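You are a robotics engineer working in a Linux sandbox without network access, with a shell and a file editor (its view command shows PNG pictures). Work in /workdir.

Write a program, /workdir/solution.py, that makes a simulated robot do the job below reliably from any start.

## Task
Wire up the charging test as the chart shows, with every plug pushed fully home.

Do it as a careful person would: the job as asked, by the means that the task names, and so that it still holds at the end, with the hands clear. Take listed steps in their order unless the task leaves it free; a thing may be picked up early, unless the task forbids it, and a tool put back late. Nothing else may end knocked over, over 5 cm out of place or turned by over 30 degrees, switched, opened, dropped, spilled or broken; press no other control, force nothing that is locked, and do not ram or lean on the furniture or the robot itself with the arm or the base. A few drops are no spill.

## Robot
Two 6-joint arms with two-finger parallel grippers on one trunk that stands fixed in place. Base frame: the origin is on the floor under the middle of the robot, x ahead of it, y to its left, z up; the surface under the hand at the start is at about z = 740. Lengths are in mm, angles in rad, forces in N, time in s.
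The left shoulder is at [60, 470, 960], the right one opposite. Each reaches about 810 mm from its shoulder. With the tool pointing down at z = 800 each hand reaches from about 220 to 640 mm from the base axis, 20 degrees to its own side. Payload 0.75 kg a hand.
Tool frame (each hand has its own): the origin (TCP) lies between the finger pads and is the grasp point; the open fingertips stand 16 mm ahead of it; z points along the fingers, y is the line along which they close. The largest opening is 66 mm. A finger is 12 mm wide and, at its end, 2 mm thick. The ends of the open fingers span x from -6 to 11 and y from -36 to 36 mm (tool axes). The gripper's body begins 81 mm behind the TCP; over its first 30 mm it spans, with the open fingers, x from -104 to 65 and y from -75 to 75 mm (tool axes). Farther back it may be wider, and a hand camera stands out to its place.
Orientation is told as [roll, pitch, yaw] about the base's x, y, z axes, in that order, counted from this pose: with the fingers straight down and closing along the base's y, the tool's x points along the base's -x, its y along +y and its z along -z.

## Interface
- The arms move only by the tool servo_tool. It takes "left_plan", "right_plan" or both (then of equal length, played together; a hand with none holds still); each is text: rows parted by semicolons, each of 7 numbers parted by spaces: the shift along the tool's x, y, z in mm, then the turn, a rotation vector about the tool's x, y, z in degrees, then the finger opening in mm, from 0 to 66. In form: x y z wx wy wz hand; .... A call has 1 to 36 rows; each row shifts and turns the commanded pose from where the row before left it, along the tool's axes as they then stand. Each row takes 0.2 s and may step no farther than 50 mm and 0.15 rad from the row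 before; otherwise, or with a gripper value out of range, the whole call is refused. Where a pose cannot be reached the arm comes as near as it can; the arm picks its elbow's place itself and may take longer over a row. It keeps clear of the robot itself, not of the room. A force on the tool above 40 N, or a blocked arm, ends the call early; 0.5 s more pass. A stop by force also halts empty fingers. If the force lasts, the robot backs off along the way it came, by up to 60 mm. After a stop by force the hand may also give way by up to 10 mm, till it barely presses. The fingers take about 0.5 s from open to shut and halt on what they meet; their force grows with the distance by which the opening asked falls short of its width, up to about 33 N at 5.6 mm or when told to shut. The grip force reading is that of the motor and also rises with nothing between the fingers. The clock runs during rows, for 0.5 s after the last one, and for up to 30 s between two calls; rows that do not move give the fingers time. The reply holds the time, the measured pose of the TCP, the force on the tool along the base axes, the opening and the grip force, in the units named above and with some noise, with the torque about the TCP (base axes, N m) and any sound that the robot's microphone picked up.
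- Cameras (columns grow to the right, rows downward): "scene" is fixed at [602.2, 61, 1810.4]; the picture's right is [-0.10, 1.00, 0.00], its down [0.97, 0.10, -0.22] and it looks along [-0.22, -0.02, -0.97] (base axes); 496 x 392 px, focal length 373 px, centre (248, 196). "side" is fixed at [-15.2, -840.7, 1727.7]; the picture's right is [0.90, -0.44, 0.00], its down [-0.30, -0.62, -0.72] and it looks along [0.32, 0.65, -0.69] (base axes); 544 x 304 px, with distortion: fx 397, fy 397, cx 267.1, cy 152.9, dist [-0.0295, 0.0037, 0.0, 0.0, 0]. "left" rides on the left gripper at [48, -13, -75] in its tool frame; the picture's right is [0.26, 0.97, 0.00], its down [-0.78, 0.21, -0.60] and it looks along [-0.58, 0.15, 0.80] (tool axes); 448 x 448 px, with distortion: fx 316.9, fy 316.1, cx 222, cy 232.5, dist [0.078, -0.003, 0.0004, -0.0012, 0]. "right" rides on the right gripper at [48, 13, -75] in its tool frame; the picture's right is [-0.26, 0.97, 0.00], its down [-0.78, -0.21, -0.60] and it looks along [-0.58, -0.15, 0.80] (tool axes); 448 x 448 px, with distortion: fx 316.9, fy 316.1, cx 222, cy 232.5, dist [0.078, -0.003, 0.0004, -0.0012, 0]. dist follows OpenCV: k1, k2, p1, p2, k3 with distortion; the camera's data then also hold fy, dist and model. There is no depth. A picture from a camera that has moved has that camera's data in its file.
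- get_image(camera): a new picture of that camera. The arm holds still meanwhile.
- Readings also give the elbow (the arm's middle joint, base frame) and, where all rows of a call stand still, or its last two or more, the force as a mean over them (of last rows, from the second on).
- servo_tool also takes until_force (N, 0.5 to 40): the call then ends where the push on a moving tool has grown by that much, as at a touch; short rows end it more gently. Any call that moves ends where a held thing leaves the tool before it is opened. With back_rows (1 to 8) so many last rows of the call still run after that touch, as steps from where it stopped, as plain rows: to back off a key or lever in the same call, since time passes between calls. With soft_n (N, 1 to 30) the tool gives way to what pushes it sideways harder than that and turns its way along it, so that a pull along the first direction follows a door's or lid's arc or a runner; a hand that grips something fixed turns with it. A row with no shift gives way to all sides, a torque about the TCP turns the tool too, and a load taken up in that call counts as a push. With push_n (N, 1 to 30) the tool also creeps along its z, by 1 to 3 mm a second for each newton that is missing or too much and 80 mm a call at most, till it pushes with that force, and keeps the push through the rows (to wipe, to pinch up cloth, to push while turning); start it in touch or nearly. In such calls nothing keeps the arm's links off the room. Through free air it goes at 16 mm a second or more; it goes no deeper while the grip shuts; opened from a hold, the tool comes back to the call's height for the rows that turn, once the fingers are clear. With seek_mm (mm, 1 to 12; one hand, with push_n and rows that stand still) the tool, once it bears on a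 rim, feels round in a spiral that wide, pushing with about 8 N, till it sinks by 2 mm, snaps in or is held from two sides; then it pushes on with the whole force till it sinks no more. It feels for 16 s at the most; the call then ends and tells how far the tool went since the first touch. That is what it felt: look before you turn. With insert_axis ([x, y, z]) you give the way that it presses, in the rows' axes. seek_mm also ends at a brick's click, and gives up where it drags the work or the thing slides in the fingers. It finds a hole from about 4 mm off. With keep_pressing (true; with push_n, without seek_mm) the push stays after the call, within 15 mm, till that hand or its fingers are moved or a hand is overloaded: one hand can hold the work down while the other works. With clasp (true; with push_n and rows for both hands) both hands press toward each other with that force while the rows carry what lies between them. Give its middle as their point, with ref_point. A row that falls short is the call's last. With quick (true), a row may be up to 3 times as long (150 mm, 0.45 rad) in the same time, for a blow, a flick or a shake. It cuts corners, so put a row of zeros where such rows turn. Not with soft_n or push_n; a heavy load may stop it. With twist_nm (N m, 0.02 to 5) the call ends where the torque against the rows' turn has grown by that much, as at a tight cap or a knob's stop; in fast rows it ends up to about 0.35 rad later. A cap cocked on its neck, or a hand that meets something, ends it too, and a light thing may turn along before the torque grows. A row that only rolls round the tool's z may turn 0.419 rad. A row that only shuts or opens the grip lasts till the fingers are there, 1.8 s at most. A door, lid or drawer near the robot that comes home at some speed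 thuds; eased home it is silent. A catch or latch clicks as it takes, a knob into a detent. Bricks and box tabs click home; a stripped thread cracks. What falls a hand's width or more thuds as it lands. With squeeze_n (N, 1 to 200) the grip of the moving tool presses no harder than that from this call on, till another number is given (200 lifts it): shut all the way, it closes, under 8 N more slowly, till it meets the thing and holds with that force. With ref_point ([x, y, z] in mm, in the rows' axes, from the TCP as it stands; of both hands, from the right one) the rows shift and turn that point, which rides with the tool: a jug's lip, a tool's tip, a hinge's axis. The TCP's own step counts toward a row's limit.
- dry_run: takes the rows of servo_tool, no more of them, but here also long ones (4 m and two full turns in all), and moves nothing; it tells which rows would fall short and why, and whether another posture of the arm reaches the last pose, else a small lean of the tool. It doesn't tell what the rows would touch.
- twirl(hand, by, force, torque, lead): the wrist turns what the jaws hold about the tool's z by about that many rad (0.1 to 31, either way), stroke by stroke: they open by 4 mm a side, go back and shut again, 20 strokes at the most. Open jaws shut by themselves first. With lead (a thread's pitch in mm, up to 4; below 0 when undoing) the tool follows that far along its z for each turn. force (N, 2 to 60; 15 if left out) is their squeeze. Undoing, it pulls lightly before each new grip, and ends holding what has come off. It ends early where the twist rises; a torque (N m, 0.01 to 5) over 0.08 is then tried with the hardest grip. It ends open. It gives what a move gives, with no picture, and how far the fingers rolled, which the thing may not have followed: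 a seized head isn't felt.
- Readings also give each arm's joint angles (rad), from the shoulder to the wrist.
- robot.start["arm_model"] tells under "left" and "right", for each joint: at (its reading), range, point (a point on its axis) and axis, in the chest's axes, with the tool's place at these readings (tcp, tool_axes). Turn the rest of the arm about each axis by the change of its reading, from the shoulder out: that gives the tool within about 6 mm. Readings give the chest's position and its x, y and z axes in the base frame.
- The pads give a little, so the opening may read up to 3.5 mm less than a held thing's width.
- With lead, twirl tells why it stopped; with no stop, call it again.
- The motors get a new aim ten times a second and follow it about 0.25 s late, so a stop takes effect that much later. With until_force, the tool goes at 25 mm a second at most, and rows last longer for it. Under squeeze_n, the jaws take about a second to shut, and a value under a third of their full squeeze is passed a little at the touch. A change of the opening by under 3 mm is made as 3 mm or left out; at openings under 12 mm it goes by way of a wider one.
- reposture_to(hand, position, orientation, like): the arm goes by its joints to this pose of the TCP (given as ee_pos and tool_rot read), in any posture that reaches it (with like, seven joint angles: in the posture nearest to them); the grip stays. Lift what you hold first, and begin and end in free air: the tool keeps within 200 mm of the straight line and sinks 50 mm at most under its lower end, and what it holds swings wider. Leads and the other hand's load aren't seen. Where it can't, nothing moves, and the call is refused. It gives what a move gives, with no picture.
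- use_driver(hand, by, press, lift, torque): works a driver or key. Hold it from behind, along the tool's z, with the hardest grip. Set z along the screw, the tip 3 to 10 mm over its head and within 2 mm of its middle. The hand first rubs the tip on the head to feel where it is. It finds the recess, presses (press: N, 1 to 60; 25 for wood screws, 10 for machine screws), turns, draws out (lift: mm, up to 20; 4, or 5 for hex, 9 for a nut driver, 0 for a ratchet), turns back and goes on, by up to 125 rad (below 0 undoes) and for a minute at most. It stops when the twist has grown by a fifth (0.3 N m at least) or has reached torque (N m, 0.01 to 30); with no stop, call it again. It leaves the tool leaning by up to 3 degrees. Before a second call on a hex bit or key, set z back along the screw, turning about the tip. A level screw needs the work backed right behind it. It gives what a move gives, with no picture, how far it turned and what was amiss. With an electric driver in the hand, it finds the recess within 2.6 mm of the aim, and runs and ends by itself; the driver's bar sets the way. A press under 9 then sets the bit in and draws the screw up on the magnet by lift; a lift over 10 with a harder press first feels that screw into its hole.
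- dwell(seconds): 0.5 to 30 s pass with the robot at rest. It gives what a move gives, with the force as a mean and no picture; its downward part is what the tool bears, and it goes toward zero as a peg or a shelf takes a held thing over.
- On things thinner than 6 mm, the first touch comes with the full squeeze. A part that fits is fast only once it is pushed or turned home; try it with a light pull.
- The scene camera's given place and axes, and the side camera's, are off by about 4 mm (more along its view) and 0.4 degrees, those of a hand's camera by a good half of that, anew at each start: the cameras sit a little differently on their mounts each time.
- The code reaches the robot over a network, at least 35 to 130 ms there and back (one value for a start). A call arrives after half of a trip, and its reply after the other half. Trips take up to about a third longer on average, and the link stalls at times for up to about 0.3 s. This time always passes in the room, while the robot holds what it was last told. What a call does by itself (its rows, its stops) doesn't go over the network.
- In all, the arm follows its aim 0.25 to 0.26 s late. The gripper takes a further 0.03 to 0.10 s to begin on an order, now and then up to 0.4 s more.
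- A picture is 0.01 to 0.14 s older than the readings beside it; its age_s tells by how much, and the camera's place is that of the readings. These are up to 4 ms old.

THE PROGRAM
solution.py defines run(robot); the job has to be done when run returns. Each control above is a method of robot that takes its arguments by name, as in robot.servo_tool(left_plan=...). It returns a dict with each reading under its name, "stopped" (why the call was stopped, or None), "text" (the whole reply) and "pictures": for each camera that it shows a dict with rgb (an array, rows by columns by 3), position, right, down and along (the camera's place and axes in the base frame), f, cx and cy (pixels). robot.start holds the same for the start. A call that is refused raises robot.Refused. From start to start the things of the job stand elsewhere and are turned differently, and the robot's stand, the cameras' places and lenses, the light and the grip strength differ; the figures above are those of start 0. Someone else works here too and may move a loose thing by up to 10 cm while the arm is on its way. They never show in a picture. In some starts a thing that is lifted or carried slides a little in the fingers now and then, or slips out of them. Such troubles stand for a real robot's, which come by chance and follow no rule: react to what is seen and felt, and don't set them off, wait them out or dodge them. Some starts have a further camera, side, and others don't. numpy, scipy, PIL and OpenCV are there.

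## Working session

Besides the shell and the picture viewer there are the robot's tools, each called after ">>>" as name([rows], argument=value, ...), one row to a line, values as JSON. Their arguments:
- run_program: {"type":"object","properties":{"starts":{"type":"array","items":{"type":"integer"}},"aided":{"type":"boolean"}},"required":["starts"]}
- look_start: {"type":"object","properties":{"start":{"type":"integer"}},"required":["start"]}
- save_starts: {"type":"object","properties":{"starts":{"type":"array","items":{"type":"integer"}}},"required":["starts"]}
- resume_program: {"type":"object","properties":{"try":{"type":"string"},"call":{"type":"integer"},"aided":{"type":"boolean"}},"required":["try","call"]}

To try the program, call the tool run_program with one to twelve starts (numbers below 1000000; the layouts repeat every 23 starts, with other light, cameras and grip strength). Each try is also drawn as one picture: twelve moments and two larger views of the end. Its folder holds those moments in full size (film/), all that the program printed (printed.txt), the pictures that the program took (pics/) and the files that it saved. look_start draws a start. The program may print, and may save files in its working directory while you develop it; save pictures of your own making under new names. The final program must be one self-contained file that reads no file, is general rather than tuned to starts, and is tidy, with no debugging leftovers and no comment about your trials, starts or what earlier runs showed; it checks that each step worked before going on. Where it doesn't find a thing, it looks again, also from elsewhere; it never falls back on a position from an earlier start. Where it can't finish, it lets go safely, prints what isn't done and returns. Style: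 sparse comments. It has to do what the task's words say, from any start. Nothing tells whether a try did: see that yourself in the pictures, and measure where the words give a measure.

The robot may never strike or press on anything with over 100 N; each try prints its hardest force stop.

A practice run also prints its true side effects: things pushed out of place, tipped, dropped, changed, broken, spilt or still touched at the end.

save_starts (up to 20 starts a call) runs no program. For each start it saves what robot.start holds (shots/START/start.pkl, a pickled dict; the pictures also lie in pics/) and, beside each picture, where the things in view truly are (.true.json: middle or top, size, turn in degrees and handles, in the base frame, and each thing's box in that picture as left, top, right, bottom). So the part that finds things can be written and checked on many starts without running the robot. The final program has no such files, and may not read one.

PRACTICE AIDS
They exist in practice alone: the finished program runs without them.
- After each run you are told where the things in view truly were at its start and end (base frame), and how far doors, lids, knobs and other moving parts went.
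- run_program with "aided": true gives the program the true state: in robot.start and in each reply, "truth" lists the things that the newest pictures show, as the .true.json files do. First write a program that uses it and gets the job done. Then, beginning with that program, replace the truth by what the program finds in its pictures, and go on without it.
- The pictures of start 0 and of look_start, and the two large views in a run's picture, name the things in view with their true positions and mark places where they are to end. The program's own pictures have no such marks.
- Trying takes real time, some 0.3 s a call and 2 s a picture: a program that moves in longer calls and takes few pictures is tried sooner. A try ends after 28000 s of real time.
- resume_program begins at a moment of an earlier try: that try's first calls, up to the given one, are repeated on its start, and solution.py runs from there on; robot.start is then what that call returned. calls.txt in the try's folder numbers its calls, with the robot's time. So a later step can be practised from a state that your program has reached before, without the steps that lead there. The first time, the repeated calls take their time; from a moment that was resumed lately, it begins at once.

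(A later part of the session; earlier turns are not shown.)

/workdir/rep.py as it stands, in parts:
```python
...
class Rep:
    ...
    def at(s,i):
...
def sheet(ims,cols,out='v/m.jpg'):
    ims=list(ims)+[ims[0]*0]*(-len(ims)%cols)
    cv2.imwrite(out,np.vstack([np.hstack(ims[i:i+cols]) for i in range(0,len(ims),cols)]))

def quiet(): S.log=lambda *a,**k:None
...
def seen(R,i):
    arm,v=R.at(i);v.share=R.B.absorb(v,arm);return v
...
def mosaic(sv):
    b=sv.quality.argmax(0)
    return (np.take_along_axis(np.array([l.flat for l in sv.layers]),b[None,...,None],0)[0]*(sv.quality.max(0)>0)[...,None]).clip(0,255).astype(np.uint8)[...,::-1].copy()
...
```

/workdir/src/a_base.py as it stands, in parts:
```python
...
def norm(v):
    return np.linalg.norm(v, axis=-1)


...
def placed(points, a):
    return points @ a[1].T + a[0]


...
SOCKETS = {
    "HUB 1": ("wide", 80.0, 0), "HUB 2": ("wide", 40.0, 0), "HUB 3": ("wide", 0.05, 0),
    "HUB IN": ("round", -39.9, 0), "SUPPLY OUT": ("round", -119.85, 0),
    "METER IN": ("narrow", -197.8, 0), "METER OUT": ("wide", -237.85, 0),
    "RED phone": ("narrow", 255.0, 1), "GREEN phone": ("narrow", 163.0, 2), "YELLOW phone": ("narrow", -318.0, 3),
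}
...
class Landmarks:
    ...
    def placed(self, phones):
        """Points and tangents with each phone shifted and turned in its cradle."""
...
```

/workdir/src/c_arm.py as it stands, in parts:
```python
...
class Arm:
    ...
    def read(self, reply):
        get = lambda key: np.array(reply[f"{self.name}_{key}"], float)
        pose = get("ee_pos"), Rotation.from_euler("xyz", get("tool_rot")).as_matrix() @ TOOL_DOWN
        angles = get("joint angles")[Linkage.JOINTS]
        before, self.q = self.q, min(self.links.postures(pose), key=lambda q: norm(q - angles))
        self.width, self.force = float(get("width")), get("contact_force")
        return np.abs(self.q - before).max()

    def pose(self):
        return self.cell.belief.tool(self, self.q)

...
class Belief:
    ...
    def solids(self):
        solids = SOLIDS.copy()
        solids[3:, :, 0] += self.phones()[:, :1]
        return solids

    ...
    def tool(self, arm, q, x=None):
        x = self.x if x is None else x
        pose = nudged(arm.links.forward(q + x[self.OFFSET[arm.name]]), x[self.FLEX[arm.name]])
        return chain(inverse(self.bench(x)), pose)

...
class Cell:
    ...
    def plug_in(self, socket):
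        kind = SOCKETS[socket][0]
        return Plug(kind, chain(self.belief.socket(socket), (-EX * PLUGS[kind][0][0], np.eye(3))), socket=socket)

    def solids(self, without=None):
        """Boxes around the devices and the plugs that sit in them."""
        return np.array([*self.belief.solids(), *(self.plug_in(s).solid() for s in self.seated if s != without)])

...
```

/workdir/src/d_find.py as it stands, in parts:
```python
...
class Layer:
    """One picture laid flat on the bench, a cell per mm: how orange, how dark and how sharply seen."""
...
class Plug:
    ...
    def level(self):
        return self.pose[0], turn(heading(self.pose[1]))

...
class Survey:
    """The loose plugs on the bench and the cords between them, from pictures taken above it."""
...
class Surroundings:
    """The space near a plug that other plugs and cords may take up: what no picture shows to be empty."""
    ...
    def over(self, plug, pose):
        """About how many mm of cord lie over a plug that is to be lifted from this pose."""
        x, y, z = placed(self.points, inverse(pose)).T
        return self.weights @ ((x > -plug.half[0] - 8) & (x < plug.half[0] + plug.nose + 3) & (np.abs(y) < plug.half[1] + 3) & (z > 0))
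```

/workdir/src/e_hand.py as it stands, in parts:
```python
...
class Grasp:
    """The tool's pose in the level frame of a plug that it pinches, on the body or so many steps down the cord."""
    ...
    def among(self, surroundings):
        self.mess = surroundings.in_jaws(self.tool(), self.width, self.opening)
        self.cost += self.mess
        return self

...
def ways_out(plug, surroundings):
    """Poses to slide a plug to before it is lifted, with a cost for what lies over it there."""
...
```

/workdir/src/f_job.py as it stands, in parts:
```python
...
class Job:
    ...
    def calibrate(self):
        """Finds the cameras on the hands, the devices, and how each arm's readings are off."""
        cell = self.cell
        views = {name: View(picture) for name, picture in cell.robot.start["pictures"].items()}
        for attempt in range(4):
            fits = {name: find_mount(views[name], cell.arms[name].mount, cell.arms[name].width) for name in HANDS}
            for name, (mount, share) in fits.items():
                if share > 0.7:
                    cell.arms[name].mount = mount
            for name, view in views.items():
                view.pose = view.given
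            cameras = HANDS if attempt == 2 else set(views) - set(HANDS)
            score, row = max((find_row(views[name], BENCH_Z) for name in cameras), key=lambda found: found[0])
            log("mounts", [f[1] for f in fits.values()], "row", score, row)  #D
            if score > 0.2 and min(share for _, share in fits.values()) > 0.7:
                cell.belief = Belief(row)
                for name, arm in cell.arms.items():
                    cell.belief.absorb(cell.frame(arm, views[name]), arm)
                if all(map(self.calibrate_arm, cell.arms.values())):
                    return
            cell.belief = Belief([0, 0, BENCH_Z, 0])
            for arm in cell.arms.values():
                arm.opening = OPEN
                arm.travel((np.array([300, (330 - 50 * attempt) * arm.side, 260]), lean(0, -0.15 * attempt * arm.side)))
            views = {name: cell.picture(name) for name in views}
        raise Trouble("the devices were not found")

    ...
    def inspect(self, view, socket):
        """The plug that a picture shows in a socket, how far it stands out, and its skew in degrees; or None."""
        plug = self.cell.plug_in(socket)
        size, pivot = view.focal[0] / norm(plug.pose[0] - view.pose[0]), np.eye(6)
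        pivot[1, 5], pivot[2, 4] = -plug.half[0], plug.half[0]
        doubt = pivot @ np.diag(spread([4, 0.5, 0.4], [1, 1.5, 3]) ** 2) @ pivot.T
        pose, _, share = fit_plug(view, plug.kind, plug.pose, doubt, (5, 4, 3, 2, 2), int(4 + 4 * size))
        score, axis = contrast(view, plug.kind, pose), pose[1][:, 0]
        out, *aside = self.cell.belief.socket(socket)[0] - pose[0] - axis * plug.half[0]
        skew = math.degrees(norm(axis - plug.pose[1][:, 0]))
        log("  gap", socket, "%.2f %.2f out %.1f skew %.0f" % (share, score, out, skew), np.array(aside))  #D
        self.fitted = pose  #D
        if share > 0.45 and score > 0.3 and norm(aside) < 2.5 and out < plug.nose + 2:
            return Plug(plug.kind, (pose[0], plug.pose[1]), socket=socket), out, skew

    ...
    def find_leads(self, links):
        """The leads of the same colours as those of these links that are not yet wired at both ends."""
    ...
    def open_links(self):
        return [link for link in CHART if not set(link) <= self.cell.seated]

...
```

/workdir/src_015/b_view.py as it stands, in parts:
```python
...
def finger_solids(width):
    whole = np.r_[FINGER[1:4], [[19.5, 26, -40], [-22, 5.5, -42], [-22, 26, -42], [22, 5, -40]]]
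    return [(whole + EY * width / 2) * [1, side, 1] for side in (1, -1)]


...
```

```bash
        """A way to a clear place on the bench from where the plug can be brought to its socket."""
        grasps = [Grasp(plug, tilt, flip, along, space) for tilt, flip, along, space
                  in itertools.product((40, 24, 10, -10), (0, 1), (-9, -2, 5), (7, 4.5))]
        if plug.upright() or self.shifts[socket] % 2:
            grasps += [Grasp(plug, tilt, flip, 0, 5.5, steps) for tilt, flip, steps
                       in itertools.product((40, 20, 0), (0, 1), range(6, 25, 3))]
        options = holders(self.cell, [grasp.among(surroundings) for grasp in grasps])
        options = [(arm, grasp) for arm, grasp in options if grasp.mess < options[0][1].mess + 4][:24]
        spots, goal, outs = [], self.before(socket), ways_out(plug, surroundings)
        for x, y, yaw in itertools.product(range(-80, -221, -20), range(-420, 421, 30), (0, -0.6, 0.6)):
            spot = Plug(plug.kind, (np.array([x, y, plug.half[2]]), turn(yaw)))
            away, taut = norm(spot.pose[0] - plug.pose[0]), norm(spot.tail() - mate.tail()) > 215
            if away > 35 and not (mate.socket and taut):
                twist = abs(wrap(yaw - heading(plug.pose[1])))
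                cost = 0.6 * away + 0.4 * norm(spot.pose[0] - goal[0]) + 20 * abs(yaw) + 10 * twist + 40 * taut
                spots.append((cost + 0.6 * self.survey.litter(spot.pose), spot))
        roll = 0 if plug.upright() else (0.6, -0.6)[self.shifts[socket] // 2 % 2]
        fallback = None
        for _, spot in sorted(spots, key=lambda option: option[0])[:250]:
            pose = spot.pose[0] + EZ * 7 * abs(roll), spot.pose[1] @ rod(EX * roll)
            final = all(self.reaches(Plug(plug.kind, shifted(spot.pose, EY * d)), socket) for d in (20, -20))
            way = (final or not fallback) and best_way(options, pose, outs)
            if way and final:
                return way
            fallback = fallback or way
        return fallback

    def approach(self, way, distance):
        self.cell.take_turn(way.arm)
        way.arm.opening = way.grasp.opening
        way.arm.travel(backed(way.grasp.tool(), distance), way.posture)

    def pick(self, way):
        """Takes a plug from the bench, slides it clear and lifts it."""
        arm, grasp, plug = way.arm, way.grasp, way.grasp.plug
        log("pick", arm.name, plug.kind, plug.pose[0], round(math.degrees(heading(plug.pose[1]))), grasp.how, "mess %.1f cost %.1f" % (grasp.mess, way.cost), "out", way.out[0] - plug.pose[0], way.posture)  #D
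        self.approach(way, 40)
        view = self.cell.look(arm)
        if not grasp.steps:
            seen = grasp.plug = identify(view, plug.kind, plug.pose[0], heading(plug.pose[1]), 4, 25)
            log("  above %.2f" % seen.score, seen.upright(), show(gap(seen.pose, plug.pose)))  #D
            snap(view, "above", [plug_outline(view, plug.kind, seen.pose)[0]])  #D
            if seen.score < 0.4 or norm(seen.pose[0] - plug.pose[0]) > 12 or seen.upright() != plug.upright():
                raise Trouble("the plug does not lie where it was seen")
        if grasp.steps: snap(view, "above", [plug.cord[:40], [grasp.tool()[0] + grasp.tool()[1] @ PINCH]])  #D
        hold = self.hold = pinch(arm, grasp)
        if not grasp.steps and abs(arm.width + 1.1 - grasp.width) > 1.6:
            self.let_go()
            raise Trouble("the fingers did not shut on the plug alone")
        if plug.upright() and not grasp.steps:
            hold.look(0.7, [2, 0.5, 2])
        out = shifted(hold.pose(), way.out[0] - plug.pose[0])
        hold.carry(out, at_height(out, LIFT), step=14)
        return hold

    def fetch(self, plug, socket, mate):
        """Plugs one plug in, or first moves it to a better place."""
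        cell = self.cell
        log("=====", socket)  #D
        surroundings = Surroundings(self.survey, plug, [cell.plug_in(other) for other in cell.seated])
        grasps = [Grasp(plug, tilt, 0, along, space).among(surroundings) for tilt, along, space
                  in itertools.product((40, 32, 24, 15), (-8, -5, -2, 1, 4), (7, 4.5)) if plug.upright()]
        way = best_way(holders(cell, grasps), self.before(socket), ways_out(plug, surroundings))
        log("direct", way and ("%.1f %.1f" % (way.grasp.mess, way.cost), way.grasp.how))  #D
        stuck = self.failures[self.link] > 2 + 2 * self.shifts[socket]
        if not way or stuck or way.grasp.mess > 4 + 4 * self.shifts[socket]:
            detour = self.staging(plug, socket, mate, surroundings)
            if detour and (not way or stuck or detour.grasp.mess < way.grasp.mess - 2):
                log("STAGE", detour.goal[0], heading(detour.goal[1]))  #D
                self.shifts[socket] += 1
                self.failures[self.link] += self.shifts[socket] > 3
                self.pick(detour).lay(detour.goal)
                plug.pose, self.hold = detour.goal, None
                return
        if not way:
            raise Trouble("the plug is out of reach")
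        hold = self.pick(way)
        front = hold.facing(socket, -STAND_OFF)
        hold.carry(at_height(front, LIFT), front, step=25)
        hold.look(0.5, [1, 2, 1])
        snaps = cell.snaps
        self.tried.add(socket)
        hold.insert(socket)
        self.let_go()
        plug.pose, self.shifts[socket] = cell.plug_in(socket).pose, 0
        self.straightened.discard(socket)
        cell.seated.add(socket)
        self.verify(way, socket, cell.snaps > snaps)
        log("SEATED", socket)  #D

    def let_go(self):
        hold, self.hold = self.hold, None
        hold.release()

    def recover(self):
        """Lays down whatever is held, away from the devices, and draws the fingers back."""
        hold, self.hold = self.hold, None
        if hold and hold.pose()[0][2] > 15 and not hold.lost():
            place, R = hold.pose()
            spot = np.array([min(place[0], -100), place[1], hold.plug.half[2]]), turn(heading(R))
            try:
                hold.move(at_height(spot, place[2]), step=12, ramp=3)
                return hold.lay(spot)
            except Trouble:
                pass
        if hold:
            hold.release()

    def open_links(self):
        return [link for link in CHART if not set(link) <= self.cell.seated]

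    def work(self):
        self.calibrate()
        span, setbacks = (), 0
        for _ in range(60):
            if setbacks > 20:
                break
            try:
                self.look_around((240, 200, 275)[setbacks % 3], span)
                if not self.open_links():
                    break
                pops, (plug, socket, mate) = self.cell.pops, self.choose()
                self.fetch(plug, socket, mate)
                begun = len(set(self.link) & self.cell.seated) == 1 and self.cell.pops == pops
                span = (plug.pose[0][1], mate.pose[0][1]) if begun and not self.failures[self.link] else ()
            except (Trouble, self.cell.robot.Refused) as trouble:
                log("TROUBLE", trouble)  #D
                span, setbacks = (), setbacks + 1
                self.failures[self.link or CHART[0]] += 1
                self.recover()
                if setbacks > 7: break  #D


def run(robot):
    job = Job(robot)
    for step in (job.work, job.recover, *(arm.park for arm in job.cell.arms.values())):
        try:
            step()
        except (Trouble, robot.Refused) as trouble:
            print("Stopped:", trouble)
    for link in job.open_links():
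        print("Not done: %s to %s" % link)
'''
open('/workdir/src/f_job.py','w').write(head)
E
./mk.sh a_ b_ c_ d_ e_ f_ && echo ok
```

```text
ok
```

```bash
cd /workdir && cat > off.py <<'E'
from rep import *
import time,re
class Refused(Exception): pass
def job_at(R,i):
    R.Refused=Refused
    idx=[];j=i
    while j>0:
        r=R.L[j]
        if r['pictures']:
            R.at(j);h=list(r['pictures'])[0];a=R.cell.arms[h]
            if a.width>60 and a.pose()[0][2]>190: idx.append(j)
            elif idx: break
        j-=1
        if len(idx)>=8 or (idx and j<idx[-1]-8): break
    views=[seen(R,j) for j in idx[::-1]]
    R.at(i);R.cell.seated=set(R.L[i]['seated'])
    job=S.Job(R);job.cell=R.cell
    job.survey=S.Survey([S.Layer(v,R.cell.solids()) for v in views]);job.views=views
    return job
def cloudpic(job,plug,sur,way=None):
    im=mosaic(job.survey).copy();c=(plug.pose[0][:2]-S.Layer.CORNER).astype(int)
    K=2;im=cv2.resize(im,None,fx=K,fy=K,interpolation=cv2.INTER_CUBIC)
    f=lambda P:((P[:,:2]-S.Layer.CORNER+.5)[:,::-1]*K).astype(np.int32)
    o=np.argsort(sur.points[:,2]);im2=im.copy()
    for (u,v),z in zip(f(sur.points[o]),sur.points[o,2]): cv2.rectangle(im2,(u-1,v-1),(u+2,v+2),(int(255-z*4.5),int(z*4.5),0),-1)
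    im=cv2.addWeighted(im,.55,im2,.45,0)
    cv2.polylines(im,[f(plug.cord[:45])],False,(0,0,255))
    if way:
        for sol in S.finger_solids(way.grasp.opening): cv2.polylines(im,[cv2.convexHull(f(S.placed(sol,way.grasp.tool())))],True,(255,0,255))
        cv2.polylines(im,[f(np.array([plug.pose[0],way.out[0],way.goal[0]]))],False,(0,160,0))
    im=cv2.copyMakeBorder(im,300,300,300,300,0)
    return np.ascontiguousarray(im[300+c[0]*K-190:300+c[0]*K+130,300+c[1]*K-190:300+c[1]*K+190][::-1,::-1])
E
cat > q5.py <<'E'
from off import *
import sys
ims=[]
for run in sys.argv[1:]:
    R=Rep(run);quiet();txt=open(f'runs/{run}/say.txt').read()
    for m in re.finditer(r'\[(\d+)\] pick (\w+) (\w+) \[(.*?)\] tilt (-?\d+) (\d) rating \S+ (-?\d+) (\S+)',txt):
        i=int(m[1]);P=np.array(m[4].split(),float);t0=time.time()
        job=job_at(R,i);t1=time.time()
        links=[l for l in job.open_links() if (S.SOCKETS[l[0]][0]=='round')==(m[3]=='round')]
        leads=job.find_leads(links);t2=time.time()
        c=[p for l in leads for p in l[:2] if not p.socket and S.norm(p.pose[0]-P)<8]
        if not c: print(run,i,'not found');continue
        plug=c[0];sur=S.Surroundings(job.survey,plug,[job.cell.plug_in(s) for s in job.cell.seated]);t3=time.time()
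        used=S.Grasp(plug,int(m[5]),int(m[6]),int(m[7]),float(m[8])).among(sur)
        G=[S.Grasp(plug,t,0,a,s).among(sur) for t in (40,32,24,15) for a in (-8,-5,-2,1,4) for s in (7,4.5)];b=min(G,key=lambda g:g.cost)
        outs=S.ways_out(plug,sur)
        print(run[-6:],i,m[3],P[:2].round(),'used %.1f'%used.mess,used.how[:4],'best %.1f'%b.mess,b.how[:4],'over %.1f'%sur.over(plug,plug.level()),'out %.1f'%outs[0][0],(outs[0][1][0]-plug.pose[0])[:2].round(),'t %.1f %.1f %.1f'%(t1-t0,t2-t1,t3-t2))
        if used.mess>1.5:
            class W: grasp=b;out=goal=outs[0][1]
            im=cloudpic(job,plug,sur,W);cv2.putText(im,'%s %d %.0f %.0f'%(run[-1],i,used.mess,b.mess),(3,16),0,.55,(0,0,255),2);ims.append(im)
sheet(ims,4)
E
python3 q5.py 015_start0 015_start2 015_start7
```

```text
start0 35 wide [-142.   63.] used 105.4 (40, 0, -2, 7.0) best 85.8 (40, 0, -8, 4.5) over 121.2 out 3.0 [-73. -17.] t 0.9 3.4 0.1
start0 80 narrow [-61. -11.] used 4.2 (40, 0, -2, 7.0) best 3.6 (40, 0, 1, 7) over 0.0 out 0.0 [0. 0.] t 0.9 3.1 0.1
start0 114 narrow [-106.   -0.] used 172.0 (40, 0, -2, 7.0) best 0.0 (15, 0, 1, 7) over 0.0 out 0.0 [0. 0.] t 0.8 3.6 0.0
start0 153 wide [-74. 378.] used 16.2 (24, 0, -2, 7.0) best 0.8 (15, 0, 4, 4.5) over 0.0 out 0.0 [0. 0.] t 0.9 2.8 0.0
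start0 191 narrow [-89. 230.] used 4.0 (40, 0, -2, 7.0) best 1.8 (40, 0, -8, 7) over 3.4 out 1.1 [-26.  -9.] t 0.9 2.9 0.0
start0 263 narrow [-148.   19.] used 0.2 (10, 1, -2, 7.0) best 0.2 (40, 0, -2, 7) over 0.2 out 0.1 [0. 0.] t 1.0 2.5 0.1
start0 334 narrow [-79. -84.] used 1.6 (24, 0, -2, 7.0) best 0.0 (40, 0, -2, 7) over 4.3 out 1.1 [-21.  18.] t 1.1 1.9 0.1
start0 373 wide [-205. -266.] used 14.8 (40, 0, -2, 7.0) best 0.0 (24, 0, -2, 7) over 0.2 out 0.1 [0. 0.] t 0.9 1.7 0.1
start0 415 narrow [-152. -362.] used 0.0 (40, 0, -2, 7.0) best 0.0 (40, 0, -2, 7) over 0.0 out 0.0 [0. 0.] t 0.9 1.9 0.0
start0 459 round [-114. -228.] used 216.4 (40, 0, 4, 7.0) best 122.0 (40, 0, -8, 4.5) over 296.2 out 3.0 [-75.   8.] t 1.0 3.2 0.1
start0 606 round [ -78. -125.] used 244.3 (32, 0, 4, 4.5) best 231.7 (32, 0, 1, 4.5) over 76.4 out 3.1 [-71.  26.] t 1.1 1.8 0.1
start0 632 round [ -69. -120.] used 12.8 (40, 0, -5, 7.0) best 1.8 (40, 0, -8, 4.5) over 155.9 out 10.4 [-41.  29.] t 1.0 3.9 0.0
start0 673 wide [-70.  12.] used 0.4 (40, 0, -2, 7.0) best 0.4 (40, 0, -2, 7) over 10.3 out 1.1 [-23. -16.] t 1.1 2.5 0.0
start0 767 wide [ -39. -219.] used 211.0 (40, 0, -8, 7.0) best 211.0 (40, 0, -8, 7) over 217.9 out 2.0 [-48.  12.] t 1.3 2.2 0.1
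start0 933 narrow [ -60. -211.] used 228.6 (40, 0, -2, 7.0) best 214.8 (32, 0, -2, 7) over 629.2 out 23.0 [-68.  31.] t 1.2 2.3 0.1
start2 35 wide [-25. 292.] used 0.0 (40, 0, -2, 7.0) best 0.0 (40, 0, -2, 7) over 9.0 out 1.1 [-28.   1.] t 0.9 3.2 0.0
start2 76 narrow [-69. 212.] used 6.6 (40, 0, -2, 7.0) best 0.0 (32, 0, 4, 7) over 0.0 out 0.0 [0. 0.] t 0.9 3.7 0.0
start2 118 wide [-86. 353.] used 4.4 (40, 0, -2, 7.0) best 0.2 (24, 0, 4, 7) over 1.6 out 1.0 [0. 0.] t 0.9 2.7 0.0
start2 156 narrow [-40. 144.] used 509.6 (40, 0, 6, 7.0) best 222.8 (15, 0, 4, 4.5) over 105.5 out 41.6 [-74. -10.] t 1.0 2.6 0.0
start2 219 narrow [-54. 164.] used 352.8 (40, 0, -8, 4.5) best 334.4 (32, 0, -8, 4.5) over 255.8 out 2.0 [-48. -15.] t 1.0 2.8 0.0
start2 280 narrow [-113.   13.] used 5.4 (40, 0, -2, 7.0) best 2.8 (40, 0, -8, 7) over 1.8 out 1.1 [0. 0.] t 1.0 2.0 0.1
start2 296 narrow [-113.   13.] used 36.0 (40, 0, -8, 7.0) best 23.6 (40, 0, -8, 4.5) over 0.4 out 0.2 [0. 0.] t 1.0 2.3 0.1
start2 340 wide [-82.  57.] used 257.5 (32, 0, 6, 4.5) best 219.2 (40, 0, -8, 4.5) over 227.7 out 3.0 [-66. -36.] t 0.9 1.9 0.0
start2 387 wide [-139. -318.] used 2.6 (40, 0, -2, 7.0) best 2.6 (40, 0, -2, 7) over 12.0 out 1.7 [-28.  -5.] t 0.9 1.5 0.0
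start2 435 narrow [ -87. -401.] used 0.0 (40, 0, -2, 7.0) best 0.0 (40, 0, -2, 7) over 0.0 out 0.0 [0. 0.] t 0.9 1.5 0.0
start2 481 round [ -88. -204.] used 47.2 (15, 0, -2, 7.0) best 28.6 (15, 0, 4, 4.5) over 75.1 out 1.1 [-27.  -6.] t 0.9 1.8 0.0
start2 522 round [-128.  -59.] used 0.0 (40, 0, -2, 7.0) best 0.0 (40, 0, -2, 7) over 33.0 out 1.1 [-24. -14.] t 1.0 1.8 0.0
start7 35 wide [-141.  176.] used 0.0 (40, 0, -2, 7.0) best 0.0 (40, 0, -2, 7) over 0.0 out 0.0 [0. 0.] t 0.9 2.9 0.0
start7 76 narrow [-92.  44.] used 0.0 (40, 0, -2, 7.0) best 0.0 (40, 0, -2, 7) over 4.2 out 2.5 [0. 0.] t 0.8 2.9 0.0
start7 139 wide [-67. 373.] used 0.0 (40, 0, -2, 7.0) best 0.0 (40, 0, -2, 7) over 0.0 out 0.0 [0. 0.] t 0.9 2.3 0.0
start7 181 narrow [-29. 247.] used 0.5 (40, 0, -2, 7.0) best 0.0 (40, 0, -5, 7) over 0.0 out 0.0 [0. 0.] t 0.8 2.7 0.0
start7 227 wide [-134.   28.] used 0.0 (40, 0, -2, 7.0) best 0.0 (40, 0, -2, 7) over 0.0 out 0.0 [0. 0.] t 0.9 2.0 0.0
start7 276 narrow [-122.  -77.] used 0.0 (32, 0, -2, 7.0) best 0.0 (40, 0, -2, 7) over 0.0 out 0.0 [0. 0.] t 1.0 2.0 0.0
start7 363 narrow [ -97. -201.] used 4.4 (40, 0, 1, 7.0) best 0.0 (32, 0, 4, 7) over 1.2 out 0.7 [0. 0.] t 1.1 2.0 0.0
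start7 403 wide [-155. -272.] used 29.0 (40, 0, -2, 7.0) best 4.6 (15, 0, 4, 7) over 1.4 out 0.8 [0. 0.] t 1.0 1.4 0.1
start7 448 narrow [-207. -356.] used 9.6 (40, 0, -2, 7.0) best 2.0 (40, 0, 1, 4.5) over 0.0 out 0.0 [0. 0.] t 1.0 1.1 0.1
start7 536 narrow [ -91. -319.] used 0.0 (40, 0, -2, 7.0) best 0.0 (40, 0, -2, 7) over 0.0 out 0.0 [0. 0.] t 1.2 1.2 0.0
start7 626 narrow [ -93. -321.] used 0.0 (40, 0, -2, 7.0) best 0.0 (40, 0, -2, 7) over 0.0 out 0.0 [0. 0.] t 1.2 1.3 0.1
start7 710 round [-113. -239.] used 78.4 (15, 0, -2, 7.0) best 68.2 (24, 0, -8, 4.5) over 162.8 out 3.0 [-72. -19.] t 1.2 2.0 0.1
start7 829 round [-186. -117.] used 0.0 (32, 0, -2, 7.0) best 0.2 (40, 0, -2, 7) over 0.0 out 0.0 [0. 0.] t 1.2 2.2 0.1
```

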